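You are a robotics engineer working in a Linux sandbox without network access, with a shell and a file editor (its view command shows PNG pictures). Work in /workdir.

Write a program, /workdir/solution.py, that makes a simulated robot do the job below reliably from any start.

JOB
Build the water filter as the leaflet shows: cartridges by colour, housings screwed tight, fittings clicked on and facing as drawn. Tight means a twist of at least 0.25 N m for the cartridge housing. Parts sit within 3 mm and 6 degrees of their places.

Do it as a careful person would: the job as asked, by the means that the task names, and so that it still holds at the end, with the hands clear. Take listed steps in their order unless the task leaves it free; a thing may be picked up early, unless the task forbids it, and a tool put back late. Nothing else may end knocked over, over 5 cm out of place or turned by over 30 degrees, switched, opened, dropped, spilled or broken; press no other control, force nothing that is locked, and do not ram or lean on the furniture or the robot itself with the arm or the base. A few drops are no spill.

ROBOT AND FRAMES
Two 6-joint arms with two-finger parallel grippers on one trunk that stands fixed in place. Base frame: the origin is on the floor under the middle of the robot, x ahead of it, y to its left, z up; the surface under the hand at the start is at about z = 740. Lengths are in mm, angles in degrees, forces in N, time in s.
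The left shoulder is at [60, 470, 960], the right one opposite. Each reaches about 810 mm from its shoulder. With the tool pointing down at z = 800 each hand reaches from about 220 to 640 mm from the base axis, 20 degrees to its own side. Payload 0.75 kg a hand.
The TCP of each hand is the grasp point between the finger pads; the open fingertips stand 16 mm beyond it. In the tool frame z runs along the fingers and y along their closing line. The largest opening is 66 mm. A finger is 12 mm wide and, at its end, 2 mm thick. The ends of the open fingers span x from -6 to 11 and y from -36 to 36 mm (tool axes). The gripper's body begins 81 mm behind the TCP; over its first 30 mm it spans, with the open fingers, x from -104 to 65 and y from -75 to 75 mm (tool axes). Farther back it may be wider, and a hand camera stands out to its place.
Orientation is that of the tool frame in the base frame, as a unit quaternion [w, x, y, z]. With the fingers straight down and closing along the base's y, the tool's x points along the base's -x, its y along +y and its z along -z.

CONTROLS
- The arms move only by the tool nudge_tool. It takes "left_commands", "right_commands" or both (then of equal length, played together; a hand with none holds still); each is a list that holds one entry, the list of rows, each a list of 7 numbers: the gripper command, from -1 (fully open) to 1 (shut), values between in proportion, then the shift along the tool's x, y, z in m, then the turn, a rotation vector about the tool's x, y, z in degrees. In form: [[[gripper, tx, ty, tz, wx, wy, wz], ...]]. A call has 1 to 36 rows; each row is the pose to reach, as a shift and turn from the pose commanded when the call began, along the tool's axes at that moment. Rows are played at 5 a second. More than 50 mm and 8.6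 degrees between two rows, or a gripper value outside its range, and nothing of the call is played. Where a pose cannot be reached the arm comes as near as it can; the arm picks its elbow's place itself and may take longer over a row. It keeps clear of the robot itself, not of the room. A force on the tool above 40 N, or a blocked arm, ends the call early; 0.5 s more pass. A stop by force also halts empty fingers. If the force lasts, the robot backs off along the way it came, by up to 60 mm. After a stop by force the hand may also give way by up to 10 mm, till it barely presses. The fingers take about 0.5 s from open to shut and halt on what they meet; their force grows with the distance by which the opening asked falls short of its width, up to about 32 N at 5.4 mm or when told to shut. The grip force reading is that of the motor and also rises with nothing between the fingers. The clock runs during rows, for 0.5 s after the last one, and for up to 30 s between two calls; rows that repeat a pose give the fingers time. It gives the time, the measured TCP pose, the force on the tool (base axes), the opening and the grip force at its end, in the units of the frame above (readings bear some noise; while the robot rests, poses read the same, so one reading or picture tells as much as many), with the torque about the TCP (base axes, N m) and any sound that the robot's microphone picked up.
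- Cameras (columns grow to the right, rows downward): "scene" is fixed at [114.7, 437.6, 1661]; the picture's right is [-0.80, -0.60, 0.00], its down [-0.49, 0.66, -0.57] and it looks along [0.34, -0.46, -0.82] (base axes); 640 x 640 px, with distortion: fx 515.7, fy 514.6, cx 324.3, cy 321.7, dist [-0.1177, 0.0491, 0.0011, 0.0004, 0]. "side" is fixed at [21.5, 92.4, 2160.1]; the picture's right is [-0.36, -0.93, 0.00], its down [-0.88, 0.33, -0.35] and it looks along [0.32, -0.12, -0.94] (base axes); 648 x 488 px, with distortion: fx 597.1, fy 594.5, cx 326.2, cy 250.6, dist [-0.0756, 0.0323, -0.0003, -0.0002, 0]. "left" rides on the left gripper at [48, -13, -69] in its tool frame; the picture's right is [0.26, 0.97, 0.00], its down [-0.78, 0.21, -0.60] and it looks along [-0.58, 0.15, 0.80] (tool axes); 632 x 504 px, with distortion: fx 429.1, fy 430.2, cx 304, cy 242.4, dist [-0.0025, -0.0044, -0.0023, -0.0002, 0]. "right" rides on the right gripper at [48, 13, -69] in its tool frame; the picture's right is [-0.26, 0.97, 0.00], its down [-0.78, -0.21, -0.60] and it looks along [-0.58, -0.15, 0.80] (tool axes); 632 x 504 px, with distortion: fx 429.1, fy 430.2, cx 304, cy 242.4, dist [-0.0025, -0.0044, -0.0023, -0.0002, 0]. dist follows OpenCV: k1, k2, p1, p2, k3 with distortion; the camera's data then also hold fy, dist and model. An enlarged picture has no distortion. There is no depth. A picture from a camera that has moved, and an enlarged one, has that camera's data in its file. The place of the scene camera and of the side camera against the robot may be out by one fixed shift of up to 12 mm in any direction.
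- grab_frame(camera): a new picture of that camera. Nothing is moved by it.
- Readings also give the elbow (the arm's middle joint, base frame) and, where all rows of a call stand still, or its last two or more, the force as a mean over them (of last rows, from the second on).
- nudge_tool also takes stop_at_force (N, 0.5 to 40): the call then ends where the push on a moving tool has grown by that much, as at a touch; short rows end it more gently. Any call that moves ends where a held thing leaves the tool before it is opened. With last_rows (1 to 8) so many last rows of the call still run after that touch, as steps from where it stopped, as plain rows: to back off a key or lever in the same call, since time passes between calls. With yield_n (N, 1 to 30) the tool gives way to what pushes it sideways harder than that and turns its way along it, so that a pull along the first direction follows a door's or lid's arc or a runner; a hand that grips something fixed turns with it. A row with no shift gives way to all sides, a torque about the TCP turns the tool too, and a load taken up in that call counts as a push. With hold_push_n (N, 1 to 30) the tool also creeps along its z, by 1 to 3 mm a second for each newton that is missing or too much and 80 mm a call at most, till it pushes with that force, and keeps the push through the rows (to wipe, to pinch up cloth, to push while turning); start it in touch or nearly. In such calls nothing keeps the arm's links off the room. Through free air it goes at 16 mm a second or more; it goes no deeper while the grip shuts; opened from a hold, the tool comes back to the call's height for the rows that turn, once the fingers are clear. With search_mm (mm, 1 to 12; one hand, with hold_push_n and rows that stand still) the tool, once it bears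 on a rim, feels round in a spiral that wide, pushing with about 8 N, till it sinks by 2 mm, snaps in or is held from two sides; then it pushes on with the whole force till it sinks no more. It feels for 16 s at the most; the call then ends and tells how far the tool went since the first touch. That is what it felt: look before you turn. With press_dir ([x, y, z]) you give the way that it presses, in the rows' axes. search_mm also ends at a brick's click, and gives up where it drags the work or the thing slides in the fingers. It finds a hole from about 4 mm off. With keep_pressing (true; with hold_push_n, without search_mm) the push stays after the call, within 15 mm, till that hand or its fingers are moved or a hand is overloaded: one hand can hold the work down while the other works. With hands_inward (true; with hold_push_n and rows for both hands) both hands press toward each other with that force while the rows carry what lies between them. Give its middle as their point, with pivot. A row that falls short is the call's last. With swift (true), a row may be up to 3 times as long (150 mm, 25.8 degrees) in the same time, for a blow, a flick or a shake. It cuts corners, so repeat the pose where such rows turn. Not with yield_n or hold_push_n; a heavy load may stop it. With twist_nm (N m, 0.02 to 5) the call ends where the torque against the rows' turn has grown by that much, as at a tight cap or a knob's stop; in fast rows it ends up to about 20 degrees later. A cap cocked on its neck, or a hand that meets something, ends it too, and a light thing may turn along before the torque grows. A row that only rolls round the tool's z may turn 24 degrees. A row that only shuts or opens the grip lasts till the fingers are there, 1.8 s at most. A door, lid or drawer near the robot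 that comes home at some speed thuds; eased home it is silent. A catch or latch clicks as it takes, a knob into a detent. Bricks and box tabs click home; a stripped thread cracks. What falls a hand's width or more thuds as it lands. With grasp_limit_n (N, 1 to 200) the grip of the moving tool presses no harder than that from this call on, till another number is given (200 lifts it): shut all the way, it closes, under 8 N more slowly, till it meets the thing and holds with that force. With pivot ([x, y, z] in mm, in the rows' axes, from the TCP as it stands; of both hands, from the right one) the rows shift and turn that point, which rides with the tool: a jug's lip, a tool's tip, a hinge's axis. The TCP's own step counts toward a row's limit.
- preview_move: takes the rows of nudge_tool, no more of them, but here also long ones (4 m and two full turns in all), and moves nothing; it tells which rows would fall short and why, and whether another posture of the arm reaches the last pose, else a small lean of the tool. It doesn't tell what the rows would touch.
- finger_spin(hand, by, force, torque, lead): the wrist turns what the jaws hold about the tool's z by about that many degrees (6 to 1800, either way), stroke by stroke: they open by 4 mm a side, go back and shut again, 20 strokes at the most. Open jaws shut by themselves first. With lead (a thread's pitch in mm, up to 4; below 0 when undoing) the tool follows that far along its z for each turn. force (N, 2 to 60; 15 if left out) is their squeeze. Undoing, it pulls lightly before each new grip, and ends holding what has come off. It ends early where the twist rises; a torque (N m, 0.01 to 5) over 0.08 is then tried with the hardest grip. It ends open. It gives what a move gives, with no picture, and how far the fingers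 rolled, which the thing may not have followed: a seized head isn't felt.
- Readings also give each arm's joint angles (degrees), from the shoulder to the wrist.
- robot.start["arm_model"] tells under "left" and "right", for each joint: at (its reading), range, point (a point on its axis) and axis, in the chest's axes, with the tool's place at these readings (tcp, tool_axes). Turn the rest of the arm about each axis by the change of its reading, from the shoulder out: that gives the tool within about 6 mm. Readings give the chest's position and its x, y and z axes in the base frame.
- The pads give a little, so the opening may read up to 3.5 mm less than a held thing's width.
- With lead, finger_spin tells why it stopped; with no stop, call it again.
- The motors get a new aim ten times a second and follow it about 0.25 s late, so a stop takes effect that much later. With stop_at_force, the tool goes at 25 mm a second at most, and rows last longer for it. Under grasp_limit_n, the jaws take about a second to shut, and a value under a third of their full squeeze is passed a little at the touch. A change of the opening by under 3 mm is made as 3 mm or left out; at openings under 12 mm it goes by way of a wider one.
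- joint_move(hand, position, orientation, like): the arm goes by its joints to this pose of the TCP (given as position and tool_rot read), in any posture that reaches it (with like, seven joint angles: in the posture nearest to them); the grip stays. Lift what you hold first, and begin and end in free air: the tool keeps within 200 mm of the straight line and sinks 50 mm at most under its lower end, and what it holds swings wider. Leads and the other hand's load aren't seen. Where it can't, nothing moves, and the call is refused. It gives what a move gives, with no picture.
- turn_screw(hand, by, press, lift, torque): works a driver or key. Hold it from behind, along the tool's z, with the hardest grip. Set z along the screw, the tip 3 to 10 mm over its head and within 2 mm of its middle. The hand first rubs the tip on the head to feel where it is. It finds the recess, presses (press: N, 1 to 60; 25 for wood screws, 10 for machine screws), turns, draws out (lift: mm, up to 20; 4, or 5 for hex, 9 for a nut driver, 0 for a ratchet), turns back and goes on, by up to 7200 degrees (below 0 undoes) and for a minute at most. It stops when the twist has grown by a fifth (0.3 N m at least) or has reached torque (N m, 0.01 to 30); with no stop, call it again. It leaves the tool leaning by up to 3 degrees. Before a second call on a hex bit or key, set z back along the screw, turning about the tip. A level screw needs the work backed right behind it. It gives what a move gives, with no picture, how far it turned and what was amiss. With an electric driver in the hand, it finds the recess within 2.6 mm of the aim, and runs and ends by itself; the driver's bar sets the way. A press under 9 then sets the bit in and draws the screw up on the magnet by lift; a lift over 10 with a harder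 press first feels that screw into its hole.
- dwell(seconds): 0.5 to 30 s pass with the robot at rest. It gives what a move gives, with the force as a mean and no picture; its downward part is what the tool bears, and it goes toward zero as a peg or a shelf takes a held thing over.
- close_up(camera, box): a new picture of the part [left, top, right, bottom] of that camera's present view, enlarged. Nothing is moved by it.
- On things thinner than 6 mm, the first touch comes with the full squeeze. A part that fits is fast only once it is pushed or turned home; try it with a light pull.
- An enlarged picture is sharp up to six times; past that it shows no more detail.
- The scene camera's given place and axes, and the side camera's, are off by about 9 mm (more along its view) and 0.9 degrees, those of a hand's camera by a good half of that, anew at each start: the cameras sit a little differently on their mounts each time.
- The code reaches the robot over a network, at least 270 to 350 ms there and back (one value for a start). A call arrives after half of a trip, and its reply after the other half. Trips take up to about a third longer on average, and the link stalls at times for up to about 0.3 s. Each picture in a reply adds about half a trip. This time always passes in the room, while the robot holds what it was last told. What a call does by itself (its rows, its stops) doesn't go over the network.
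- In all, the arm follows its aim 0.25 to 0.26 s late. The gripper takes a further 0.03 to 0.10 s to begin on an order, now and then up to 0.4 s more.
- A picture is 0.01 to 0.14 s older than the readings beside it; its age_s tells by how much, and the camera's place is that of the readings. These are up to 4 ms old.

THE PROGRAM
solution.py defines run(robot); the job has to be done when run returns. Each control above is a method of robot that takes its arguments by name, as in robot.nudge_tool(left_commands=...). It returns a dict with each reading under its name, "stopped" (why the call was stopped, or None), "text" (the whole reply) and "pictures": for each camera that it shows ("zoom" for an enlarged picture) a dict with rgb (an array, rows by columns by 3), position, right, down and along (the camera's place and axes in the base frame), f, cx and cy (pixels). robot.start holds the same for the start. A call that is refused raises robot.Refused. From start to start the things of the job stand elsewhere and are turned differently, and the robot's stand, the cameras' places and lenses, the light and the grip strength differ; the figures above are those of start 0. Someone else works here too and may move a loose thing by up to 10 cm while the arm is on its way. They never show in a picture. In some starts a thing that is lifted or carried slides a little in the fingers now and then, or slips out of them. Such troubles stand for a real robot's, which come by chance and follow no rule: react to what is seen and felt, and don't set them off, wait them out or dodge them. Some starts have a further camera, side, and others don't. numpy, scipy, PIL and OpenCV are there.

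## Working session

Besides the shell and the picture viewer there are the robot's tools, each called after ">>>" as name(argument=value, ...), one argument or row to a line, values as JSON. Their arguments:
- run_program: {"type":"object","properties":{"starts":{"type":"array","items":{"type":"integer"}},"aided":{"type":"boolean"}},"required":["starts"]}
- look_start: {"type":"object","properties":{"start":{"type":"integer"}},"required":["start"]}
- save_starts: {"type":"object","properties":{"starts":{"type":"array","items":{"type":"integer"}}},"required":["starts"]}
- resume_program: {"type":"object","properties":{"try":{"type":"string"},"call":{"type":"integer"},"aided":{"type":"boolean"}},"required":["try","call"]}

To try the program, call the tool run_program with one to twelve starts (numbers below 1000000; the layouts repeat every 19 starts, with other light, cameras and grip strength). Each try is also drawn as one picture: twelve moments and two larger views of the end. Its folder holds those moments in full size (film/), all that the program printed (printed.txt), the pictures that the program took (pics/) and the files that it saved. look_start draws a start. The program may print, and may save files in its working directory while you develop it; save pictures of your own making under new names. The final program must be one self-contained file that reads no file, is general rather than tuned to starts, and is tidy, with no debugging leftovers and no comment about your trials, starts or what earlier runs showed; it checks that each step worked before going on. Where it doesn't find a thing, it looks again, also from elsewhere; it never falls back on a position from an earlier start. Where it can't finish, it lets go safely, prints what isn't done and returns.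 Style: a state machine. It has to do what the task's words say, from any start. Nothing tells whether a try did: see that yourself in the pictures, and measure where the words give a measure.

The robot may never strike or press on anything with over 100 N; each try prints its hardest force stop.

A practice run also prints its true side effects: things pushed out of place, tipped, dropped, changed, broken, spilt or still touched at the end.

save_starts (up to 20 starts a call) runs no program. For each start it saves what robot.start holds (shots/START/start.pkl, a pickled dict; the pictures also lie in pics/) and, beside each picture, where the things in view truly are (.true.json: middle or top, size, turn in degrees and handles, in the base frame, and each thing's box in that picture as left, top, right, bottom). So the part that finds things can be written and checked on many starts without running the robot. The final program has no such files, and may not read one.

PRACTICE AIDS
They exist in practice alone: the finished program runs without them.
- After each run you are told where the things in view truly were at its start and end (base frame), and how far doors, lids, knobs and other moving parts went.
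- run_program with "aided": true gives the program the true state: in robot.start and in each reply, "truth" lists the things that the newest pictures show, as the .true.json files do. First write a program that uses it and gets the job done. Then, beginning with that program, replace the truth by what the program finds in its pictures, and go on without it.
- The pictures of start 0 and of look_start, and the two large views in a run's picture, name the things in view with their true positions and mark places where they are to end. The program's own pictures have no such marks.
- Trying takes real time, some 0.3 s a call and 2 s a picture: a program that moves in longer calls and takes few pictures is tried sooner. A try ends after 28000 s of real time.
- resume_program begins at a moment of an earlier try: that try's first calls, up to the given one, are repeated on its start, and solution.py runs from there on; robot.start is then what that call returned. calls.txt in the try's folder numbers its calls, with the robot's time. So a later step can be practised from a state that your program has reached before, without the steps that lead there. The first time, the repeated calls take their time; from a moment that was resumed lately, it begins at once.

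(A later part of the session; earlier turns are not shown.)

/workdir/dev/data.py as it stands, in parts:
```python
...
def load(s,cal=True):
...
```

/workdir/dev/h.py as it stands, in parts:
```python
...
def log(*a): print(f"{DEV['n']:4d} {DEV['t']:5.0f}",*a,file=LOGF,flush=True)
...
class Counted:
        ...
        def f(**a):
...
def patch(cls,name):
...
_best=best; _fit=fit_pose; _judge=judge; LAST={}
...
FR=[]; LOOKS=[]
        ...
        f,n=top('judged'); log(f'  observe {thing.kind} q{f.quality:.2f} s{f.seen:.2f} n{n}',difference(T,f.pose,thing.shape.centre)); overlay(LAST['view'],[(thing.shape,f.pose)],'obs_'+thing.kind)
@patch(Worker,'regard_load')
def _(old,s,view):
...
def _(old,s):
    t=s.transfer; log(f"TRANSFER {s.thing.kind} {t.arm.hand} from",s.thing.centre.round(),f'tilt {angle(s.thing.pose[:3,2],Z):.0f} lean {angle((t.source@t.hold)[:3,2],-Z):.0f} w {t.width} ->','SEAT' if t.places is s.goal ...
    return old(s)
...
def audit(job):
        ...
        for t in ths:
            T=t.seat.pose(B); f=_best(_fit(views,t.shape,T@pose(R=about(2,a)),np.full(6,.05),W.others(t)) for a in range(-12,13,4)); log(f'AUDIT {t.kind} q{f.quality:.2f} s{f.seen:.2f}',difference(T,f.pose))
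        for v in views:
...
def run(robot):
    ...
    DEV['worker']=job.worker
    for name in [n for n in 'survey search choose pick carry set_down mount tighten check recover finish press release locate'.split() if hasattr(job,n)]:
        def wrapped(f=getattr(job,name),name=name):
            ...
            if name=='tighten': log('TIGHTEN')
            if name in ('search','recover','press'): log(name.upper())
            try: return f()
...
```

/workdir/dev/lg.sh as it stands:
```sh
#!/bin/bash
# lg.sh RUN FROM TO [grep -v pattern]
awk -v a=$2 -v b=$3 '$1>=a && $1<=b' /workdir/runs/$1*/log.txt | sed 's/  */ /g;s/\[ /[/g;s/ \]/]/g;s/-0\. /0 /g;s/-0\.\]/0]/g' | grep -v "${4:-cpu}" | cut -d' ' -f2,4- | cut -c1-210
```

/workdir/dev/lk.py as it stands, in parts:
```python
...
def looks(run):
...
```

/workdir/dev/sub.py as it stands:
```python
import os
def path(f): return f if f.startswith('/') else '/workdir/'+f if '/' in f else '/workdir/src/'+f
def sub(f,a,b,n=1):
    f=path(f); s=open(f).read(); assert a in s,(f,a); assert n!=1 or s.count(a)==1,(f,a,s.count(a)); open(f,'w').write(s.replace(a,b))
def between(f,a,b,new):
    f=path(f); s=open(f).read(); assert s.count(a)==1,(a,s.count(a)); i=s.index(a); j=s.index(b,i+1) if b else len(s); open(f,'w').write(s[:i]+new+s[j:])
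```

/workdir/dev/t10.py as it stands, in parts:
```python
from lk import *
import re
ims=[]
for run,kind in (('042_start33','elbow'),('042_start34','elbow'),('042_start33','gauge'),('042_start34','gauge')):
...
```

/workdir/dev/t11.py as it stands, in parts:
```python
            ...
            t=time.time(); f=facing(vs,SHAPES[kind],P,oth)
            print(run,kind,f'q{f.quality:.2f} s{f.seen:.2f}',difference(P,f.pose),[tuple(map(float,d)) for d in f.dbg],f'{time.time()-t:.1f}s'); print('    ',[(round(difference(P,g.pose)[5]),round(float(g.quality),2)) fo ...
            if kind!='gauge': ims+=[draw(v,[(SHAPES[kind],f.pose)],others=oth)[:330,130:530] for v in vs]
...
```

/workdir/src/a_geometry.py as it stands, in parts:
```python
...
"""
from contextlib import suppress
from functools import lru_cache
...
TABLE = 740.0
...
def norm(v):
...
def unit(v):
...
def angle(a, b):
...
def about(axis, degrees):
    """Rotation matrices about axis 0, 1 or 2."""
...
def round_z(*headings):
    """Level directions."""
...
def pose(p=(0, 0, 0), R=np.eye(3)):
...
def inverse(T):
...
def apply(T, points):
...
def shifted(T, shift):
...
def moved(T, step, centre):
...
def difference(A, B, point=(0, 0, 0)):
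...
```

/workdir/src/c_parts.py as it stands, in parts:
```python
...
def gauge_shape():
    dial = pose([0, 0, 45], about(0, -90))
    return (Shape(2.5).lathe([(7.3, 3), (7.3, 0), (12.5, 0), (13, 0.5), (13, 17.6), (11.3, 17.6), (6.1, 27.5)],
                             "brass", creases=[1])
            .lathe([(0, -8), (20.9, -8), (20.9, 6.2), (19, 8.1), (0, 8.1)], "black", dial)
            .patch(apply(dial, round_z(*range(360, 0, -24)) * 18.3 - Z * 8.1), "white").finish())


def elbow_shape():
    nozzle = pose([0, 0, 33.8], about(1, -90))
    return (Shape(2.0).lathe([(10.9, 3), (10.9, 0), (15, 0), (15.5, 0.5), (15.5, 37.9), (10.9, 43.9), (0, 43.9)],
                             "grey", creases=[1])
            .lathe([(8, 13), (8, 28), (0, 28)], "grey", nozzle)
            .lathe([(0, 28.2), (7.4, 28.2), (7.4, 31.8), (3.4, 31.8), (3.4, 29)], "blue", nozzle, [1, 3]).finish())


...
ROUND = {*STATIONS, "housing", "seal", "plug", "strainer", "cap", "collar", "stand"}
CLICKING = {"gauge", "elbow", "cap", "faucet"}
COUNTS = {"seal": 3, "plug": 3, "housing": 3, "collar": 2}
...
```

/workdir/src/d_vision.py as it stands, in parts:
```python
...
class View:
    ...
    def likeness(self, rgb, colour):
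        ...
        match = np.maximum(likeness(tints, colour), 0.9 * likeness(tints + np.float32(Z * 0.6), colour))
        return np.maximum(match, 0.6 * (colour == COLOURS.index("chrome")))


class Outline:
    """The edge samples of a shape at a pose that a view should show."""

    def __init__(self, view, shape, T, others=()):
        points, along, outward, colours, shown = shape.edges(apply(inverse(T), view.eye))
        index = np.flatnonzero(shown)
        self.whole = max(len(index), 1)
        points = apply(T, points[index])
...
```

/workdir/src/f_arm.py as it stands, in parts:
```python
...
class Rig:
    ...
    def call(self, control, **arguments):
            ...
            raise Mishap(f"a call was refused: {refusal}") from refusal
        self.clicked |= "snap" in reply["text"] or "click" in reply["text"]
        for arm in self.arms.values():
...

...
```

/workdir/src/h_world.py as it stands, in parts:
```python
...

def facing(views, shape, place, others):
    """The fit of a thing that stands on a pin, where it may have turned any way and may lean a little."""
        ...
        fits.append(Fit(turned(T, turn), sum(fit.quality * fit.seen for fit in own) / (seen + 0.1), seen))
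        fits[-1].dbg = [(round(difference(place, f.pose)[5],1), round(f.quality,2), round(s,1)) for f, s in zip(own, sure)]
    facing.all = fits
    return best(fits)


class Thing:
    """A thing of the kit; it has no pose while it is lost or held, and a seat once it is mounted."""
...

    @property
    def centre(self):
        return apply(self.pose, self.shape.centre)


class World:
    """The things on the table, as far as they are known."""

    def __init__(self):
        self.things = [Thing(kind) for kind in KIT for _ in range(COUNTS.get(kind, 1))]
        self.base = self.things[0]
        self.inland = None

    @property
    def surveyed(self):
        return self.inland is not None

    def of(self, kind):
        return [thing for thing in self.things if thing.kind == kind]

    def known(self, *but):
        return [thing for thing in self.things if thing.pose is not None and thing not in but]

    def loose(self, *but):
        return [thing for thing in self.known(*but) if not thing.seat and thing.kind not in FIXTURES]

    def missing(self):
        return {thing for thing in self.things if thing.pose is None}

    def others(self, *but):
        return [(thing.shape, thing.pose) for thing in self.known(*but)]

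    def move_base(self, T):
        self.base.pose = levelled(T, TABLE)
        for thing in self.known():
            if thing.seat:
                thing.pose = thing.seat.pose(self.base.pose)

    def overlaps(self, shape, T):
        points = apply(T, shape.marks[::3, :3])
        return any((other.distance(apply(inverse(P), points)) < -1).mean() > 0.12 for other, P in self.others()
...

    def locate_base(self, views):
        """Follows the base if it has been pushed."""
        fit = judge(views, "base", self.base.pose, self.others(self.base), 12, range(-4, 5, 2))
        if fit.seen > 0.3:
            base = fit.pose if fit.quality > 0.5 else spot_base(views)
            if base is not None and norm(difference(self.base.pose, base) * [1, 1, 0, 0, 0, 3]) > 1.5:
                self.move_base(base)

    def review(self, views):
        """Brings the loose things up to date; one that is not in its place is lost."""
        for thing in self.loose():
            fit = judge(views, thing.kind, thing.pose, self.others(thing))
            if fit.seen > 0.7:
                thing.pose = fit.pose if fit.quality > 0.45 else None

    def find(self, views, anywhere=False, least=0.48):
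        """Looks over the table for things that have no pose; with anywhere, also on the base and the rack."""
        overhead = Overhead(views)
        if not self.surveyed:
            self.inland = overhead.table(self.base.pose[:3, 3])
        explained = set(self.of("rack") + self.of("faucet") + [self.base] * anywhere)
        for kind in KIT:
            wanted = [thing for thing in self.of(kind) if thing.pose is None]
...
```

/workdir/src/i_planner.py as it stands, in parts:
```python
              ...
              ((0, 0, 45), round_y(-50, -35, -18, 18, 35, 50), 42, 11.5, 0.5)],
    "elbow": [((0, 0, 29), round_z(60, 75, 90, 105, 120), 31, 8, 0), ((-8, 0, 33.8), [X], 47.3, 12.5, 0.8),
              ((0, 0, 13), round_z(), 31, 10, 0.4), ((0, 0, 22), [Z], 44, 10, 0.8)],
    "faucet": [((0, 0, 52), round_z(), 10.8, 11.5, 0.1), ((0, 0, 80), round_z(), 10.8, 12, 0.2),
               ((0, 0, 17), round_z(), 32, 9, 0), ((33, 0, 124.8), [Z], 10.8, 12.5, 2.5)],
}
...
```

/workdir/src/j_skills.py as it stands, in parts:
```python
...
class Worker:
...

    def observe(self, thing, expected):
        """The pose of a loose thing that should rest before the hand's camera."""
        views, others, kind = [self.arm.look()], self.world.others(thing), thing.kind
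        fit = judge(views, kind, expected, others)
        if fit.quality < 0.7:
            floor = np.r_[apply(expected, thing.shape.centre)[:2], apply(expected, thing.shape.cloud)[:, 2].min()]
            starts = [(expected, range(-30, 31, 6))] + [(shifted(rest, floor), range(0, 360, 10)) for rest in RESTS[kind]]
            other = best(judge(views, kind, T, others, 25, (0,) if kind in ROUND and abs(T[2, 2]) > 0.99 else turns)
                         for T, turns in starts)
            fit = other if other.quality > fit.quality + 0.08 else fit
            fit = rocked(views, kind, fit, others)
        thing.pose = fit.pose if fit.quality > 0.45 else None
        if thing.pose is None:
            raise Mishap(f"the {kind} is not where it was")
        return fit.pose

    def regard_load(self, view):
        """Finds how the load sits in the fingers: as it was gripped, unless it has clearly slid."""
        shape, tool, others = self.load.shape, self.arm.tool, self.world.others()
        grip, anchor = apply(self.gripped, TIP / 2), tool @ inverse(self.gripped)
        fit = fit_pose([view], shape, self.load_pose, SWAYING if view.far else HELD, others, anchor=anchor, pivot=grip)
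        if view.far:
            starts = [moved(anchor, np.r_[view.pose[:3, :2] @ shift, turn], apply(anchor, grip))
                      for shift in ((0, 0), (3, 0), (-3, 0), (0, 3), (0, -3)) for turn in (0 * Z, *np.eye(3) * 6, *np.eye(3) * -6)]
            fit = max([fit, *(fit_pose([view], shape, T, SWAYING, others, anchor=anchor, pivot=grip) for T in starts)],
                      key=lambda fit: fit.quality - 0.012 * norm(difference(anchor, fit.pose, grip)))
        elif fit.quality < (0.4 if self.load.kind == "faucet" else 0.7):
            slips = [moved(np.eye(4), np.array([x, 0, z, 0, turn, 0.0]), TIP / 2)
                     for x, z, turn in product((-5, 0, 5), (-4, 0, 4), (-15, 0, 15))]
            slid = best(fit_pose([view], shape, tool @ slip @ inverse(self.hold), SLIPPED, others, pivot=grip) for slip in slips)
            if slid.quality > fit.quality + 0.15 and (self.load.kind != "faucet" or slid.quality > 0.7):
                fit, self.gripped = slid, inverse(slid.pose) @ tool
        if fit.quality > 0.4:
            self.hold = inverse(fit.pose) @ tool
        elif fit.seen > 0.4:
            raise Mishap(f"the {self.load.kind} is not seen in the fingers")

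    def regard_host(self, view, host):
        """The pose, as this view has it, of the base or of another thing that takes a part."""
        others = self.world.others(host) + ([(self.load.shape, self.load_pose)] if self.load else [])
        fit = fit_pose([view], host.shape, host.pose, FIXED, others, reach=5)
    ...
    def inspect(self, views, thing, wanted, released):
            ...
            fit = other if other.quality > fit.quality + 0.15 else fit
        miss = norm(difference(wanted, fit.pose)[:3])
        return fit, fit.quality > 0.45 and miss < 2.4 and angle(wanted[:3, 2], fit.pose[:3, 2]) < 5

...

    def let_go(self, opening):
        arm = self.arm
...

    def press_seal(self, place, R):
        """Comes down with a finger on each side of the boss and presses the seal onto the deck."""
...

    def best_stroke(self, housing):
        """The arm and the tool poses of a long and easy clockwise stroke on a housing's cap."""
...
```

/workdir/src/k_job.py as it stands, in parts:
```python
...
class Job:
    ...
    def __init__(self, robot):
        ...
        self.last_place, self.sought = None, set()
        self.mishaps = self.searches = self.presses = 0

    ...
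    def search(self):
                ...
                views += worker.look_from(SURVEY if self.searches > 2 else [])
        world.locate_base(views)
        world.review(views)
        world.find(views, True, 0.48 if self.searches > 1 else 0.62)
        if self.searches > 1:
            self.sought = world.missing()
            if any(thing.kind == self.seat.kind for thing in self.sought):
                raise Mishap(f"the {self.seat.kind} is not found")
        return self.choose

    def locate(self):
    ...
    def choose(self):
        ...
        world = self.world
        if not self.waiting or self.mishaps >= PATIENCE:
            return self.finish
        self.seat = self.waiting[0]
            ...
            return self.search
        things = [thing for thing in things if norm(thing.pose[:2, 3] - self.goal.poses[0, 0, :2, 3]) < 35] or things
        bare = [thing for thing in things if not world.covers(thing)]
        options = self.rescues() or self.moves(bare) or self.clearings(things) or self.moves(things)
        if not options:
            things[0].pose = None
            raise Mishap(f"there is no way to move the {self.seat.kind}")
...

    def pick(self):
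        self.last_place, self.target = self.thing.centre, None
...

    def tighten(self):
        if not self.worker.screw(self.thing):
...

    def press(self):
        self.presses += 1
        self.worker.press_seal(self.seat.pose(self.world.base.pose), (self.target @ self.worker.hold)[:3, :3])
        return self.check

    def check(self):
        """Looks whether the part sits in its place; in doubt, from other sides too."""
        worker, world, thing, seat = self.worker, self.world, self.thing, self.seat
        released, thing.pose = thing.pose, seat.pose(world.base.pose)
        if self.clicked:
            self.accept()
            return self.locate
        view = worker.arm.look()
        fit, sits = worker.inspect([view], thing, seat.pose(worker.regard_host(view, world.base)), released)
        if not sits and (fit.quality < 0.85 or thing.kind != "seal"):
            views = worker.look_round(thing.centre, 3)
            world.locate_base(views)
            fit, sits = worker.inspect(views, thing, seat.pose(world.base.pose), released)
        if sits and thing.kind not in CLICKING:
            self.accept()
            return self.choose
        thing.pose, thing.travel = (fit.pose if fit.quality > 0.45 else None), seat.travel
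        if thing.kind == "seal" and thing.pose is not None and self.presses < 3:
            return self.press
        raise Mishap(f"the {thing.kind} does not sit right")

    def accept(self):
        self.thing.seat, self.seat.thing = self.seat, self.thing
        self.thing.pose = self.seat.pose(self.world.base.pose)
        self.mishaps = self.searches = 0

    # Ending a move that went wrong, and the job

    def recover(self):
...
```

```bash
cd /workdir && python3 - <<'EOF'
import sys; sys.path.insert(0,'dev')
from sub import *
sub('c_parts.py','''* 18.3 - Z * 8.1), "white")''','''* 19 - Z * 8.1), "dial")''')
sub('c_parts.py','''(13, 17.6), (11.3, 17.6)''','''(13, 17.2), (11.3, 17.2)''')
sub('c_parts.py','''pose([0, 0, 33.8], about(1, -90))''','''pose([0, 0, 34], about(1, -90))''')
sub('c_parts.py','''(15.5, 37.9), (10.9, 43.9)''','''(15.5, 37.7), (11.5, 43.9)''')
sub('c_parts.py','''[(0, 28.2), (7.4, 28.2), (7.4, 31.8), (3.4, 31.8), (3.4, 29)]''','''[(0, 28.1), (6.8, 28.1), (6.8, 31.8), (3.4, 31.8), (3.4, 29)]''')
sub('a_geometry.py','''    "grey":''','''    "dial": (-0.2, 0.3, -0.02, 0.04, 0.1, 0.1, 9),
    "grey":''')
sub('d_vision.py','''colour == COLOURS.index("chrome")))
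''','''colour == COLOURS.index("chrome")))

    def shows(self, shape, T, others):
        """How well each mark of a shape that is in sight has its colour."""
        marks = shape.marks[~shape.hides(shape.marks[:, :3], apply(inverse(T), self.eye), -3.5)]
        points = apply(T, marks[:, :3])
        pixels = self.pixels(points)
        match = self.likeness(self.sample(pixels[None])[0], marks[:, 3].astype(int))
        return match[self.inside(pixels) & ~self.hidden(points, others)]
''')
sub('h_world.py','''    return best(fits)


class Thing''','''    for f in fits: f.col=np.concatenate([view.shows(shape, f.pose, others) for view in views]).mean()
    return max(fits, key=lambda fit: fit.quality + 0.3 * fit.col)


class Thing''')
EOF
cd dev; sed -i 's/round(float(g.quality),2))/round(float(g.quality),2),round(float(g.col),2))/' t11.py; python3 t11.py | cut -c1-200
cat > t14.py <<'EOF'
from lk import *
for run,ns in (('042_start46',(115,120,79,98)),('042_start34',(747,753,768,730,732))):
    L=looks(run)
    for n in ns:
        v=L[n]; kind,P=v.L['load']; sh=SHAPES[kind]; tool=v.L['tool']; grip=apply(inverse(P)@tool,TIP/2)
        out=[fit_pose([v],sh,P,HELD,pivot=grip),fit_pose([v],sh,P,SLIPPED,pivot=grip)]
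        if kind=='seal':
            slips=[moved(np.eye(4), np.array([x, 0, z, 0, turn, 0.0]), TIP / 2) for x, z, turn in product((-5, 0, 5), (-4, 0, 4), (-15, 0, 15))]
            out.append(best(fit_pose([v],sh,tool@s@inverse(tool)@P,SLIPPED,pivot=grip) for s in slips))
            out.append(best(fit_pose([v],sh,moved(P,np.r_[0,0,0,a*6],apply(P,grip)),SLIPPED,pivot=grip) for a in round_z(0,90,180,270)))
        else: out+=[fit_pose([v],sh,P@pose(R=about(2,a)),SLIPPED,pivot=grip) for a in (-8,-4,4,8)]
        print(run,n,kind); [print(f'    q{f.quality:.2f}',difference(P,f.pose).round(1)) for f in out]
EOF
python3 t14.py | sed 's/  */ /g' | awk '/^042/{printf "\n%s", $0; next}{printf " |%s", $0}'
```

```text
Traceback (most recent call last):
  File "<stdin>", line 8, in <module>
  File "/workdir/dev/sub.py", line 4, in sub
    f=path(f); s=open(f).read(); assert a in s,(f,a); assert n!=1 or s.count(a)==1,(f,a,s.count(a)); open(f,'w').write(s.replace(a,b))
                                        ^^^^^^
AssertionError: ('/workdir/src/a_geometry.py', '    "grey":')
Traceback (most recent call last):
  File "/workdir/dev/t11.py", line 1, in <module>
    from lk import *
  File "/workdir/dev/lk.py", line 1, in <module>
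    from core import *
  File "/workdir/dev/core.py", line 3, in <module>
    for _f in sorted(glob.glob('/workdir/src/*.py')): exec(compile(open(_f).read(),_f,'exec'))
                                                      ~~~~^^^^^^^^^^^^^^^^^^^^^^^^^^^^^^^^^^^^
  File "/workdir/src/c_parts.py", line 96, in <module>
    "gauge": gauge_shape(),
             ~~~~~~~~~~~^^
  File "/workdir/src/c_parts.py", line 53, in gauge_shape
    .patch(apply(dial, round_z(*range(360, 0, -24)) * 19 - Z * 8.1), "dial").finish())
     ~~~~~^^^^^^^^^^^^^^^^^^^^^^^^^^^^^^^^^^^^^^^^^^^^^^^^^^^^^^^^^^^^^^^^^^
  File "/workdir/src/b_shapes.py", line 186, in patch
    self.rim(points, unit(b - a), (up, up), np.cross(unit(b - a), up), colour, True)
    ~~~~~~~~^^^^^^^^^^^^^^^^^^^^^^^^^^^^^^^^^^^^^^^^^^^^^^^^^^^^^^^^^^^^^^^^^^^^^^^^
  File "/workdir/src/b_shapes.py", line 137, in rim
    columns = [points, along, *faces, outward, [COLOURS.index(colour), crease, convex]]
                                                ~~~~~~~~~~~~~^^^^^^^^
ValueError: 'dial' is not in list
Traceback (most recent call last):
  File "/workdir/dev/t14.py", line 1, in <module>
    from lk import *
  File "/workdir/dev/lk.py", line 1, in <module>
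    from core import *
  File "/workdir/dev/core.py", line 3, in <module>
    for _f in sorted(glob.glob('/workdir/src/*.py')): exec(compile(open(_f).read(),_f,'exec'))
                                                      ~~~~^^^^^^^^^^^^^^^^^^^^^^^^^^^^^^^^^^^^
  File "/workdir/src/c_parts.py", line 96, in <module>
    "gauge": gauge_shape(),
             ~~~~~~~~~~~^^
  File "/workdir/src/c_parts.py", line 53, in gauge_shape
    .patch(apply(dial, round_z(*range(360, 0, -24)) * 19 - Z * 8.1), "dial").finish())
     ~~~~~^^^^^^^^^^^^^^^^^^^^^^^^^^^^^^^^^^^^^^^^^^^^^^^^^^^^^^^^^^^^^^^^^^
  File "/workdir/src/b_shapes.py", line 186, in patch
    self.rim(points, unit(b - a), (up, up), np.cross(unit(b - a), up), colour, True)
    ~~~~~~~~^^^^^^^^^^^^^^^^^^^^^^^^^^^^^^^^^^^^^^^^^^^^^^^^^^^^^^^^^^^^^^^^^^^^^^^^
  File "/workdir/src/b_shapes.py", line 137, in rim
    columns = [points, along, *faces, outward, [COLOURS.index(colour), crease, convex]]
                                                ~~~~~~~~~~~~~^^^^^^^^
ValueError: 'dial' is not in list
```

```bash
cd /workdir && python3 - <<'EOF'
import sys; sys.path.insert(0,'dev')
from sub import *
sub('b_shapes.py','''    "grey":''','''    "dial": (-0.2, 0.3, -0.02, 0.04, 0.1, 0.1, 9),
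    "grey":''')
sub('d_vision.py','''colour == COLOURS.index("chrome")))
''','''colour == COLOURS.index("chrome")))

    def shows(self, shape, T, others):
        """How well each mark of a shape that is in sight has its colour."""
        marks = shape.marks[~shape.hides(shape.marks[:, :3], apply(inverse(T), self.eye), -3.5)]
        points = apply(T, marks[:, :3])
        pixels = self.pixels(points)
        match = self.likeness(self.sample(pixels[None])[0], marks[:, 3].astype(int))
        return match[self.inside(pixels) & ~self.hidden(points, others)]
''')
sub('h_world.py','''    return best(fits)


class Thing''','''    for f in fits: f.col=np.concatenate([view.shows(shape, f.pose, others) for view in views]).mean()
    return max(fits, key=lambda fit: fit.quality + 0.3 * fit.col)


class Thing''')
EOF
cd dev; python3 t11.py | cut -c1-200
python3 t14.py | sed 's/  */ /g' | awk '/^042/{printf "\n%s", $0; next}{printf " |%s", $0}'
```

```text
042_start33 faucet q0.74 s2.98 [-0.54 -0.11 -0.51  0.29 -0.15 -0.27] [(0.6, 0.75, 0.4), (-1.1, 0.83, 0.0), (0.6, 0.69, 0.1), (-0.5, 0.82, 1.7)] 3.6s
     [(0, 0.74, 0.88), (-11, 0.66, 0.88), (21, 0.69, 0.88), (21, 0.64, 0.89), (0, 0.73, 0.88), (10, 0.67, 0.88)]
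042_start33 gauge q0.77 s3.82 [ 2.73  0.13 -0.36 -0.5   0.49 -2.12] [(-3.1, 0.73, 0.3), (-3.5, 0.87, 0.5), (-2.0, 0.79, 0.4), (-0.3, 0.75, 0.5)] 2.9s
     [(-2, 0.77, 0.77), (177, 0.66, 0.64), (-2, 0.77, 0.77), (177, 0.67, 0.64), (-173, 0.55, 0.64), (137, 0.42, 0.58)]
042_start33 elbow q0.88 s2.14 [ 3.25 -0.18 -0.46  0.36 -0.83 -0.88] [(-0.5, 0.93, 0.3), (-0.2, 0.99, 0.0), (-0.8, 0.97, 0.3), (-1.6, 0.81, 0.2)] 2.9s
     [(-1, 0.88, 0.96), (-1, 0.88, 0.96), (177, 0.57, 0.84), (110, 0.51, 0.87), (178, 0.56, 0.83), (104, 0.52, 0.86)]
042_start34 faucet q0.78 s3.45 [-0.66 -0.36 -0.01 -0.03  0.11 27.34] [(28.0, 0.72, 0.1), (27.3, 0.72, 1.0), (27.4, 0.9, 2.1), (27.2, 0.89, 1.7)] 3.8s
     [(27, 0.78, 0.88), (28, 0.69, 0.89), (-19, 0.66, 0.88), (118, 0.66, 0.87), (-6, 0.66, 0.86), (-126, 0.61, 0.86)]
042_start34 gauge q0.77 s3.70 [-0.33 -0.58 -0.5  -0.3   0.23  0.25] [(0.3, 0.8, 0.4), (-0.1, 0.77, 0.9), (0.8, 0.82, 0.7), (0.1, 0.77, 0.6)] 2.9s
     [(0, 0.77, 0.77), (179, 0.66, 0.61), (0, 0.77, 0.77), (179, 0.67, 0.61), (-128, 0.39, 0.55), (-112, 0.37, 0.52)]
042_start34 elbow q0.92 s3.16 [ 0.07 -0.28 -0.3   0.16 -0.69  7.56] [(7.3, 0.97, 0.3), (7.4, 0.96, 0.4), (8.0, 0.93, 0.2), (7.6, 0.92, 1.2)] 3.1s
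     [(8, 0.92, 0.97), (8, 0.92, 0.97), (-150, 0.69, 0.9), (-83, 0.7, 0.88), (-83, 0.7, 0.88), (-61, 0.65, 0.86)]

042_start46 115 seal | q0.78 [-2.4 0. 2. -0.2 1.1 -0.2] | q0.95 [-0.1 2. 4.2 -3.1 7. -1.2] | q0.95 [-0.2 1.6 3.5 -3.2 8.3 -2.6] | q0.98 [ 0. 1.6 3.7 -2.2 9.4 -0.9]
042_start46 120 seal | q0.77 [-0. 0.3 0.4 -0.2 0.3 -0.1] | q0.95 [ 0.3 2.8 2.4 -5.2 2.5 -0.9] | q0.99 [ 0.6 2.6 1.7 -6.5 3.9 -2.4] | q0.97 [ 0.4 2.8 1.9 -7.2 2.5 -1. ]
042_start46 79 seal | q1.00 [ 0.6 -0.5 0.5 -0.1 0.2 0.2] | q1.00 [ 0.6 -0.5 0.6 -0.2 0.3 0.4] | q1.00 [ 0.5 -0.5 0.3 -0.7 0.7 3.4] | q1.00 [ 0.6 -0.4 1. 0.1 -0.7 0.4]
042_start46 98 seal | q1.00 [ 1. 2.7 0.6 0. 0.8 -0.8] | q0.99 [ 1. 2.7 0.3 0.2 2.1 -1.8] | q1.00 [1.1 2.7 0.4 0.3 2. 1.4] | q1.00 [ 1. 2.6 0.1 0.1 3. -1.8]
042_start34 747 elbow | q0.68 [-0.7 -0.9 0.3 -0.3 0.3 0.6] | q0.72 [-1.1 -1.4 0.1 -0.5 1.1 3.4] | q0.68 [-1.1 -1.5 0.1 -0.8 1.2 -8.2] | q0.76 [-1. -1.3 0.1 -0.4 1. -4.5] | q0.80 [-1. -1.4 0.1 -0.2 0.7 7.3] | q0.79 [-1. -1.3 0.1 -0. 0.9 7.5]
042_start34 753 elbow | q0.77 [ 0.3 -0.5 -0.2 -0.4 0. 0. ] | q0.76 [ 0.7 -1.1 -0.4 -0.2 -0.1 5.3] | q0.72 [ 0.4 -0.6 -0.3 -0.4 0. -7.9] | q0.76 [ 0.4 -0.7 -0.3 -0.3 0.1 -4.7] | q0.92 [ 0.4 -0.7 -0.3 -0.2 0.1 7.2] | q0.90 [ 0.4 -0.6 -0.3 -0.2 0.3 7.4]
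042_start34 768 elbow | q0.75 [ 0.2 -0.3 -0.1 -0.1 0. 0.1] | q0.90 [-0.1 0.3 0. 1.4 0.3 7.1] | q0.66 [ 0.2 -0.4 -0.2 -0.8 -0.2 -9.2] | q0.74 [ 0.1 -0. -0. 0.3 0.2 -4.2] | q0.90 [-0.1 0.3 0. 1.4 0.6 7.4] | q0.90 [-0.2 0.3 0. 1.4 0.7 7.5]
042_start34 730 elbow | q0.91 [ 0.1 0.1 -0.4 0.1 0.1 0.9] | q0.95 [ 0.4 0.2 -0.4 -0.3 -0.2 2. ] | q0.96 [ 0.4 0.1 -0.3 4.1 -5.9 1.6] | q0.94 [ 0.4 0.2 -0.3 1.8 -3.1 1.8] | q0.95 [ 0.4 0.3 -0.6 -2.5 2.8 2.2] | q0.96 [ 0.4 0.3 -0.8 -4.6 5.8 2.4]
042_start34 732 elbow | q0.60 [ 0.1 0.3 -0.1 -0. -0.3 0. ] | q0.60 [ 0.2 0.5 -0.1 -0.3 -0.7 0.4] | q0.59 [ 0.2 0.2 -0.2 -1. -0.8 -7.1] | q0.61 [ 0.2 0.3 -0.1 -0.7 -0.7 -3.2] | q0.62 [ 0.2 0.6 -0.1 0.1 -0.8 4. ] | q0.63 [ 0.2 0.7 -0. 0.6 -0.7 7.7]
```

```bash
cd /workdir && python3 - <<'EOF'
import sys; sys.path.insert(0,'dev')
from sub import *
# world
sub('h_world.py','''        fits[-1].dbg = [(round(difference(place, f.pose)[5],1), round(f.quality,2), round(s,1)) for f, s in zip(own, sure)]
    facing.all = fits
    for f in fits: f.col=np.concatenate([view.shows(shape, f.pose, others) for view in views]).mean()
    return max(fits, key=lambda fit: fit.quality + 0.3 * fit.col)
''','''    return max(fits, key=lambda fit: fit.quality + 0.3 * colouring(views, shape, fit.pose, others))
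''')
sub('h_world.py','''def facing(''','''def colouring(views, shape, T, others):
    """How well a shape at a pose has its colours."""
    marks = np.concatenate([view.shows(shape, T, others) for view in views])
    return marks.sum() / (len(marks) + 1)


def facing(''')
sub('h_world.py','''    def locate_base(self, views):
        """Follows the base if it has been pushed."""
        fit = judge(views, "base", self.base.pose, self.others(self.base), 12, range(-4, 5, 2))
        if fit.seen > 0.3:
            base = fit.pose if fit.quality > 0.5 else spot_base(views)
            if base is not None and norm(difference(self.base.pose, base) * [1, 1, 0, 0, 0, 3]) > 1.5:
                self.move_base(base)

    def review(self, views):
        """Brings the loose things up to date; one that is not in its place is lost."""
        for thing in self.loose():
''','''    def locate_base(self, views):
        """Follows the base if it has been pushed."""
        fit = judge(views, "base", self.base.pose, self.others(self.base), 12, range(-4, 5, 2))
        if fit.seen > 0.3:
            base = fit.pose if fit.quality > 0.5 else spot_base(views)
            if base is not None and norm(difference(self.base.pose, base) * [1, 1, 0, 0, 0, 3]) > 1.5:
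                self.move_base(base)

    def locate_stand(self, views):
        """Follows the faucet's stand likewise; if it is not near its place, it is lost."""
        stand = self.of("stand")[0]
        if stand.pose is not None:
            fit = judge(views, "stand", stand.pose, self.others(stand), 15)
            if fit.seen > 0.7:
                stand.pose = levelled(fit.pose, TABLE) if fit.quality > 0.4 else None

    def review(self, views):
        """Brings all things up to date; one that is not in its place is lost."""
        self.locate_base(views)
        self.locate_stand(views)
        for thing in self.loose():
''')
sub('c_parts.py','''CLICKING = {"gauge", "elbow", "cap", "faucet"}''','''FACING = {"gauge", "elbow", "faucet"}
CLICKING = FACING | {"cap"}''')
sub('f_arm.py','''        self.clicked |= "snap" in reply["text"] or "click" in reply["text"]''','''        self.clicked |= bool(re.search("heard.*(snap|click)", reply["text"]))''')
sub('a_geometry.py','''from contextlib''','''import re
from contextlib''')
# planner
sub('i_planner.py','''round_z(60, 75, 90, 105, 120), 31, 8, 0)''','''round_z(75, 90, 105), 31, 8, 0)''')
sub('i_planner.py','''    "faucet": [((0, 0, 52), round_z(), 10.8, 11.5, 0.1), ((0, 0, 80), round_z(), 10.8, 12, 0.2),
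               ((0, 0, 17), round_z(), 32, 9, 0), ((33, 0, 124.8), [Z], 10.8, 12.5, 2.5)],''','''    "faucet": [((0, 0, 40), round_z(), 10.8, 11.5, 0), ((0, 0, 52), round_z(), 10.8, 11.5, 0.5),
               ((0, 0, 80), round_z(), 10.8, 12, 0.9), ((0, 0, 17), round_z(), 32, 9, 0),
               ((33, 0, 124.8), [Z], 10.8, 12.5, 3)],''')
# skills
between('j_skills.py','    def observe(','    def regard_host(','''    def observe(self, thing, expected):
        """The pose of a loose thing that should rest before the hand's camera. So near, a standing faucet
        shows too little of its spout to tell how it is turned."""
        views, others, kind = [self.arm.look()], self.world.others(thing), thing.kind
        if kind == "faucet" and expected[2, 2] > 0.9:
            fit = fit_pose(views, thing.shape, expected, np.r_[PINNED[:5], 3], others, pivot=Z * 7)
        elif (fit := judge(views, kind, expected, others)).quality < 0.7:
            floor = np.r_[apply(expected, thing.shape.centre)[:2], apply(expected, thing.shape.cloud)[:, 2].min()]
            starts = [(expected, range(-30, 31, 6))] + [(shifted(rest, floor), range(0, 360, 10)) for rest in RESTS[kind]]
            fits = [judge(views, kind, T, others, 25, (0,) if kind in ROUND and abs(T[2, 2]) > 0.99 else turns)
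                    for T, turns in starts]
            fit = rocked(views, kind, max([fit, *fits], key=lambda other: other.quality + 0.08 * (other is fit) + 0.1 * (
                colouring(views, thing.shape, other.pose, others) + (norm(difference(expected, other.pose)[3:]) < 40))), others)
        thing.pose = fit.pose if fit.quality > 0.45 else None
        if thing.pose is None:
            raise Mishap(f"the {kind} is not where it was")
        return fit.pose

    def observe_on_pin(self, thing, host, local):
        """Finds from several sides how a fitting stands on a pin of its host."""
        world = self.world
        views = self.look_round(thing.centre, 4)
        (world.locate_base if host is world.base else world.locate_stand)(views)
        fit = Fit(None) if host.pose is None else facing(views, thing.shape, host.pose @ local, world.others(thing))
        thing.pose = fit.pose if fit.quality > 0.55 else None
        if thing.pose is None:
            raise Mishap(f"the {thing.kind} is not on its pin")

    def regard_load(self, view):
        """Finds how the load sits in the fingers: as it was gripped, unless it has clearly slid or turned."""
        kind, shape, tool, others = self.load.kind, self.load.shape, self.arm.tool, self.world.others()
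        grip, anchor = apply(self.gripped, TIP / 2), tool @ inverse(self.gripped)
        fit = fit_pose([view], shape, self.load_pose, SWAYING if view.far else HELD, others, anchor=anchor, pivot=grip)
        if view.far:
            starts = [moved(anchor, np.r_[view.pose[:3, :2] @ shift, turn], apply(anchor, grip))
                      for shift in ((0, 0), (3, 0), (-3, 0), (0, 3), (0, -3)) for turn in (0 * Z, *np.eye(3) * 6, *np.eye(3) * -6)]
            fit = max([fit, *(fit_pose([view], shape, T, SWAYING, others, anchor=anchor, pivot=grip) for T in starts)],
                      key=lambda fit: fit.quality - 0.012 * norm(difference(anchor, fit.pose, grip)))
        elif fit.quality < (0.4 if kind == "faucet" else 0.9):
            slips = product((-5, 0, 5), (-4, 0, 4), (-15, 0, 15)) if fit.quality < 0.7 else product([0], [0], (-8, 0, 8))
            starts = [tool @ moved(np.eye(4), np.array([x, 0, z, 0, turn, 0.0]), TIP / 2) @ inverse(self.hold)
                      for x, z, turn in slips]
            starts += [self.load_pose @ pose(R=about(2, turn)) for turn in (-10, -5, 5, 10) if kind in FACING]
            slid = max([fit, *(fit_pose([view], shape, T, SLIPPED, others, pivot=grip) for T in starts)],
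                       key=lambda other: other.quality + 0.05 * (other is fit) - 0.006 * norm(difference(fit.pose, other.pose, grip)))
            if slid is not fit and slid.quality > (0.7 if kind == "faucet" else 0.45):
                fit, self.gripped = slid, inverse(slid.pose) @ tool
        if fit.quality > 0.4:
            self.hold = inverse(fit.pose) @ tool
        elif fit.seen > 0.4:
            raise Mishap(f"the {kind} is not seen in the fingers")

''')
between('j_skills.py','    def pick(','    def let_go(','''    def grip(self, thing, transfer):
        """Takes hold of a thing, unless it rests so differently that the move has to be planned anew."""
        self.use(transfer.arm)
        arm = self.arm
        self.rig.clicked = False
        arm.jaws(transfer.opening)
        self.travel(arm.joints(transfer.source @ transfer.hold @ pose(-Z * BACK)))
        source = self.observe(thing, transfer.source)
        change = difference(transfer.source, source, thing.shape.centre)
        if norm(change[:3]) > 7 or norm(change[3:]) > 9:
            return False
        tool = source @ transfer.hold
        arm.settle(tool @ pose(-Z * BACK / 2), within=(2.5, 4), way=tool[:3, 2])
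        arm.settle(tool, within=(1.6, 1.2), way=tool[:3, 2])
        arm.jaws(0, SQUEEZE.get(thing.kind, 200.0), 6)
        if not -4.5 < arm.width - transfer.width < 3:
            self.let_go(transfer.opening)
            raise Mishap(f"the fingers missed the {thing.kind}")
        offset = inverse(transfer.hold) @ inverse(source) @ arm.tool
        self.hold = self.gripped = transfer.hold @ pose(-Y * offset[1, 3]) @ offset
        self.load, thing.pose = thing, None
        return True

    def lift(self):
        """Draws the load straight off what it rests on."""
        arm, source = self.arm, self.load_pose
        if self.load.travel and source[2, 2] > 0.99:
            arm.glide(levelled(source, source[2, 3] + 2) @ self.hold, free=False)
        arm.glide(shifted(arm.tool, Z * (self.load.travel + 25)))
        self.load.travel = 0.0
        self.regard_load(self.view_load())

''')
between('j_skills.py','    def press_seal(','    def best_stroke(','''    def press_seal(self, seal, local, force):
        """Comes down with a finger on each side of the boss, one over the high side of a seal that has
        wedged on it, and presses the seal onto the deck."""
        base, high = self.world.base, unit(seal.pose[:3, 2] * [-1, -1, 0])
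        R = (about(2, np.arange(0, 360, 15))[:, None] @ about(1, np.arange(130, 231, 10))).reshape(-1, 3, 3)
        along = R[:, :, 1] @ high
        tools = pose(apply(base.pose, local[:3, 3]) + 5 * high - 6.7 * along[:, None] * R[:, :, 1] - R @ TIP, R)
        terrain = Terrain(self.world, seal)
        cost = np.array([tool_cost(arm, shifted(tools, Z * 22), 48, 28, terrain) + 4 * (1 - along ** 2)
                         + 0.5 * (arm is not self.arm) for arm in self.arms])
        if cost.min() == np.inf:
            raise Mishap("no arm can press the seal")
        hand, index = np.unravel_index(cost.argmin(), cost.shape)
        self.use(self.arms[hand])
        arm, tool = self.arm, tools[index]
        arm.jaws(48)
        self.travel(arm.joints(shifted(tool, Z * 50)))
        arm.settle(shifted(tool, Z * 36), within=(3, 4))
        tool = inverse(base.pose) @ tool
        tool = self.regard_host(arm.look(), base) @ tool
        arm.settle(shifted(tool, Z * 26), within=(0.9, 3), tries=6)
        arm.glide(shifted(tool, Z * 6), free=False)
        arm.glide(shifted(arm.tool, -Z * 3), free=False, push=-Z * force)
        arm.glide(arm.tool @ pose(-Z * BACK))

''')
# job
sub('k_job.py','''        world.locate_base(views)
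        world.review(views)
        world.find(''','''        world.review(views)
        for thing in world.missing() & set(world.of(self.seat.kind)):
            place = self.seat.pose(world.base.pose)
            fit, _ = worker.inspect(views, thing, place, place)
            if fit.quality > 0.65 and fit.seen > 0.2:
                self.thing, thing.pose, thing.travel = thing, fit.pose, self.seat.travel
                return self.check
        world.find(''')
sub('k_job.py','''        if not self.waiting or self.mishaps >= PATIENCE:
            return self.finish''','''        self.moves_made += 1
        if not self.waiting or self.mishaps >= PATIENCE or self.moves_made > 4 * PATIENCE:
            return self.finish''')
sub('k_job.py','''self.mishaps = self.searches = self.presses = 0''','''self.mishaps = self.searches = self.presses = self.moves_made = 0''')
sub('k_job.py','''        self.mishaps = self.searches = 0''','''        self.mishaps = self.searches = self.moves_made = 0''')
sub('k_job.py','''        things = [thing for thing in things if norm(thing.pose[:2, 3] - self.goal.poses[0, 0, :2, 3]) < 35] or things
''','''        begun = [thing for thing in things if norm(thing.pose[:2, 3] - self.goal.poses[0, 0, :2, 3]) < 35]
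        things = begun or things
''')
sub('k_job.py','''        if not options:
            things[0].pose = None''','''        if not options and begun and self.seat.kind == "seal":
            self.thing, self.presses = begun[0], 1
            return self.press
        if not options:
            things[0].pose = None''')
between('k_job.py','    @property\n    def clicked','    def tighten(','''    @property
    def clicked(self):
        return self.worker.rig.clicked and self.thing.kind in CLICKING and self.transfer.places is self.goal

    def on_its_pin(self, T):
        """Whether a fitting at this pose only needs a small turn and the push."""
        miss = difference(self.seat.pose(self.world.base.pose), T)
        return self.thing.kind == self.seat.kind in FACING and norm(miss[:3]) < 7 and norm(miss[3:]) < 30

    def pick(self):
        worker = self.worker
        self.last_place, self.target = self.thing.centre, None
        if not worker.grip(self.thing, self.transfer):
            return self.choose
        if self.transfer.places is self.goal and self.on_its_pin(worker.load_pose) and self.presses < 2:
            return self.push
        worker.lift()
        return self.carry

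    def carry(self):
        self.target = self.worker.carry(self.transfer)
        self.last_place = self.target[:3, 3]
        return self.mount if self.transfer.places is self.goal else self.set_down

    def set_down(self):
        worker, places = self.worker, self.transfer.places
        if places.host:
            worker.insert(places.host, inverse(places.host.pose) @ self.target, places.travel, places.travel)
            worker.arm.relax()
        else:
            worker.set_down(self.target)
        worker.let_go(self.transfer.opening)
        self.thing.travel = places.travel
        if places.host:
            worker.observe_on_pin(self.thing, places.host, ON_STAND)
        else:
            worker.observe(self.thing, self.target)
        return self.choose

    def mount(self):
        """Puts a part in its place. A fitting that has to face one way is not pushed home yet."""
        worker, seat, base = self.worker, self.seat, self.world.base
        local = inverse(base.pose) @ self.target
        self.presses = 0
        if seat.kind == "seal":
            worker.poise_seal(local)
            return self.release
        target = worker.insert(base, local, seat.travel, seat.entry)
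        if seat.kind not in FACING:
            worker.push_home(target, PUSHES.get(seat.kind, ()))
        return self.release

    def push(self):
        """Turns a fitting on its pin till it faces as drawn, and pushes it home."""
        worker, seat, base = self.worker, self.seat, self.world.base
        self.presses += 1
        self.target = seat.pose(base.pose)
        for _ in range(4):
            target = worker.line_up(base, seat.local)
            if norm(difference(target, worker.load_pose)[3:]) < 1.2:
                break
            worker.lower(target, worker.height_over(target))
        worker.push_home(target, PUSHES[seat.kind])
        return self.release

    def release(self):
        if self.seat.kind != "seal":
            self.worker.arm.relax()
        self.worker.let_go(self.transfer.opening)
        if self.clicked:
            self.accept()
            return self.locate
        if self.seat.kind != "housing":
            return self.check
        self.thing.seat, self.thing.pose = self.seat, self.seat.pose(self.world.base.pose)
        return self.tighten

''')
between('k_job.py','    def press(self)','    def accept(','''    def press(self):
        self.presses += 1
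        self.worker.press_seal(self.thing, self.seat.local, 6 + 4 * self.presses)
        return self.check

    def check(self):
        """Looks whether the part sits in its place; in doubt, from other sides too."""
        worker, world, thing, seat = self.worker, self.world, self.thing, self.seat
        thing.travel = seat.travel
        if thing.kind in FACING:
            worker.observe_on_pin(thing, world.base, seat.local)
            if self.presses or not self.on_its_pin(thing.pose):
                raise Mishap(f"the {thing.kind} has not clicked on")
            return self.choose
        released, thing.pose = thing.pose, seat.pose(world.base.pose)
        view = worker.arm.look()
        fit, sits = worker.inspect([view], thing, seat.pose(worker.regard_host(view, world.base)), released)
        if not sits and (fit.quality < 0.85 or thing.kind != "seal"):
            views = worker.look_round(thing.centre, 3)
            world.locate_base(views)
            fit, sits = worker.inspect(views, thing, seat.pose(world.base.pose), released)
        if sits and thing.kind == "housing":
            thing.seat = seat
            return self.tighten
        if sits and thing.kind not in CLICKING:
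            self.accept()
            return self.choose
        thing.pose = fit.pose if fit.quality > 0.45 else None
        if thing.kind == "seal" and thing.pose is not None and self.presses < 4:
            return self.press
        raise Mishap(f"the {thing.kind} does not sit right")

''')
sub('j_skills.py','''        miss = norm(difference(wanted, fit.pose)[:3])
        return fit, fit.quality > 0.45 and miss < 2.4 and''','''        miss = difference(wanted, fit.pose)[:3]
        if thing.kind == "housing":
            miss[2] -= np.clip(miss[2], 0, 6)
        return fit, fit.quality > 0.45 and norm(miss) < 2.4 and''')
# harness
sub('/workdir/dev/h.py',"""@patch(Worker,'regard_load')""","""@patch(Worker,'observe_on_pin')
def _(old,s,thing,host,local):
    try: return old(s,thing,host,local)
    finally:
        f,vs,P=LAST.pop('facing',(None,0,0))
        if f:
            log(f'  PIN {thing.kind} q{f.quality:.2f} s{f.seen:.2f}',difference(P,f.pose)); ims=[]
            for v in vs:
                im=v.rgb.copy()
                for u in Outline(v,thing.shape,f.pose,s.world.others(thing)).pixels: cv2.circle(im,(int(u[0]*16),int(u[1]*16)),11,(255,0,255),-1,cv2.LINE_AA,4)
                ims.append(im[:380,110:510])
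            cv2.imwrite(f"p{DEV['n']:04d}pin_{thing.kind}.jpg",np.hstack(ims)[...,::-1])
_facing=facing
def facing(views,shape,P,oth):
    f=_facing(views,shape,P,oth); LAST['facing']=(f,views,P); return f
@patch(Worker,'press_seal')
def _(old,s,seal,local,F):
    high=unit(seal.pose[:3,2]*[-1,-1,0]); old(s,seal,local,F); T=s.arm.tool@pose(Z*BACK); log(f'  pressed F{F} {s.arm.hand} lean {angle(T[:3,2],-Z):.0f} line {angle(T[:3,1],high):.0f}',apply(T,TIP)-(s.world.base.pose@local)[:3,3],FR[-2][8])
@patch(Worker,'regard_load')""")
sub('/workdir/dev/h.py',"f=_best(_fit(views,t.shape,T@pose(R=about(2,a)),np.full(6,.05),W.others(t)) for a in range(-12,13,4)); log(","f=_facing(views,t.shape,T,W.others(t)) if t.kind!='cap' else _fit(views,t.shape,T,np.full(6,.05),W.others(t)); log(")
sub('/workdir/dev/h.py',"finish press release locate","finish press release locate push")
sub('/workdir/dev/h.py',"('search','recover','press')","('search','recover','press','push')")
sub('/workdir/dev/h.py',"""f'tilt {angle(s.thing.pose[:3,2],Z):.0f} lean""","""f'tilt {angle(s.thing.pose[:3,2],Z):.0f} at {apply(t.hold,TIP*.7)[2]:.0f} lean""")
EOF
dev/build.sh dev/h.py; ls runs/042_start34/c0*.pkl | xargs -n1 basename | tr '\n' ' '; echo; ls runs/042_start33/c0*.pkl | xargs -n1 basename | tr '\n' ' '; dev/ev.sh 042_start33 694 740 "host\|load" | cut -c1-120
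```

```text
2632 solution.py
c0072.pkl c0110.pkl c0127.pkl c0151.pkl c0173.pkl c0208.pkl c0229.pkl c0255.pkl c0276.pkl c0298.pkl c0322.pkl c0339.pkl c0364.pkl c0486.pkl c0591.pkl c0698.pkl c0721.pkl c0738.pkl c0778.pkl c0796.pkl c0831.pkl c0856.pkl c0881.pkl c0898.pkl c0928.pkl c0967.pkl c0996.pkl 
c0071.pkl c0096.pkl c0115.pkl c0142.pkl c0165.pkl c0186.pkl c0208.pkl c0234.pkl c0245.pkl c0253.pkl c0276.pkl c0296.pkl c0401.pkl c0518.pkl c0540.pkl c0544.pkl c0653.pkl c0674.pkl c0694.pkl c0736.pkl c0776.pkl c0797.pkl c0825.pkl c0849.pkl c0875.pkl c0878.pkl c0900.pkl c0943.pkl c0975.pkl 694 observe elbow q0.63 s0.98 n6 [0.5 0.3 -0.4 -0.1 0 -0.8]
694 TRANSFER elbow left from [385. 564. 761.] tilt 0 lean 0 w 31.0 -> SEAT [518. 195. 770.] tilt 0 lean 0 cost 0.0
697 observe elbow q0.85 s0.96 n1 [0.4 -0.7 -0.3 0.1 0. -0.3]
724 lower -3.0 F27 [6.4 8.9 5.6 -2.2 0.4 2.5] F [-3.9 15.6 35.6] w 29.6
728 check elbow True q0.97 s1.00 [-0.6 -1.7 0.1 -0.9 0.3 -1.7]
728 MISHAP check the elbow does not sit right
728 RECOVER
736 locate q0.77 s0.54 [0.2 0.3 0.5 -0.1 0.1 0.1] 
736 TRANSFER elbow left from [519. 201. 792.] tilt 1 lean 11 w 31.0 -> SEAT [518. 195. 770.] tilt 0 lean 10 cost 0.1
740 observe elbow q0.82 s0.96 n1 [0.3 0 0.1 0.1 0 -0.3]
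```

```bash
cd /workdir && dev/lg.sh 042_start33 697 736 "jaws" | cut -c1-110; python3 dev/mont.py v/m.png 4 400 $(ls runs/042_start33/p07[0-2]*elbow.jpg | tail -8)
```

```text
697 observe elbow q0.85 s0.96 n1 [0.4 -0.7 -0.3 0.1 0. -0.3]
702 load elbow q0.89 s0.91 [0.3 0.4 0.2 -0.3 0. 0.4] w 29.9
704 load elbow q0.79 s0.91 [-0.1 0 0. 0.1 0. -0.1] w 29.9
704 host base q0.70 s0.11 n1 [0.8 1.2 0.5 0.1 0. -0.1]
704 rel [-2.1 -1.7 47.1 0.2 0.1 -0.2]
705 bring [0. 0. 29.4] miss [-0.3 -0.3 0 0.2 0.1 -0.1] n 1
706 load elbow q0.85 s0.91 [0. 0. 0. 0. 0 0.1] w 29.9
706 host base q0.78 s0.08 n1 [0.8 1.7 0.4 0. 0. -0.1]
706 rel [-0.2 -0.8 29.6 0.3 0. 0]
710 bring [0. 0. 26.9] miss [-0.3 -0.1 -0.2 -0.2 -0.2 0.1] n 4
711 lower 21.2 F0.0 [0.9 0. 23. -0.1 -0.1 0.] F [-8.2 5.2 1.6] w 29.9
712 lower 15.7 F0.0 [1.6 -0.3 22.8 0. -0.3 0.] F [-4.9 2.9 10.5] w 29.9
714 load elbow q0.85 s0.91 [0 0.1 0. 0. 0.2 0.2] w 29.9
714 host base q0.81 s0.08 n1 [0.9 1.6 0.1 0. 0. -0.1]
714 rel [1. -1.6 33.1 -0.3 -0.1 0.3]
715 bring [0. 0. 26.9] miss [0 0.1 -1. 0.2 0.3 0] n 1
716 lower 20.4 F0.0 [0.6 0.2 22.9 0.2 0.3 0.] F [2.4 -1.5 12.4] w 29.9
717 lower 14.9 F0.0 [1.3 2.3 15.3 0.1 -0.1 0.1] F [1.3 0.4 5.7] w 29.9
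718 lower 9.4 F0.0 [2. 1.7 9.9 0.1 -0.3 0.2] F [4.1 0.5 3.8] w 29.9
719 lower 3.9 F0.0 [2.4 1.7 7.8 0.1 -0.4 0.2] F [3.1 -0.3 11.7] w 29.9
720 load elbow q0.58/0.94 s0.86 [-4. -5.6 1.2 -12. 8.5 0.5] w 29.9
720 host base q1.00 s0.06 n1 [1.2 -0.9 0.2 0.1 0. 0]
720 rel [-2. -1.4 8.8 -11.9 8.2 0.8]
721 lower -3.0 F12 [5.8 8.1 5.3 -2.4 0.8 2.] F [-6.7 18.1 27.8] w 29.9
722 lower -3.0 F17 [5.9 8.3 5.6 -2.2 0.8 1.9] F [-14.4 23.4 22.5] w 29.9
723 lower -3.0 F22 [6. 8.6 5.8 -2.3 0.4 2.5] F [-11.6 20.1 29.4] w 29.9
724 lower -3.0 F27 [6.4 8.9 5.6 -2.2 0.4 2.5] F [-3.9 15.6 35.6] w 29.6
728 host base q0.97 s0.12 n1 [1.1 -0.1 0.1 0 0.1 0.]
728 check elbow True q0.97 s1.00 [-0.6 -1.7 0.1 -0.9 0.3 -1.7]
728 MISHAP check the elbow does not sit right
728 RECOVER
736 locate q0.77 s0.54 [0.2 0.3 0.5 -0.1 0.1 0.1] 
736 TRANSFER elbow left from [519. 201. 792.] tilt 1 lean 11 w 31.0 -> SEAT [518. 195. 770.] tilt 0 lean 10 co
```

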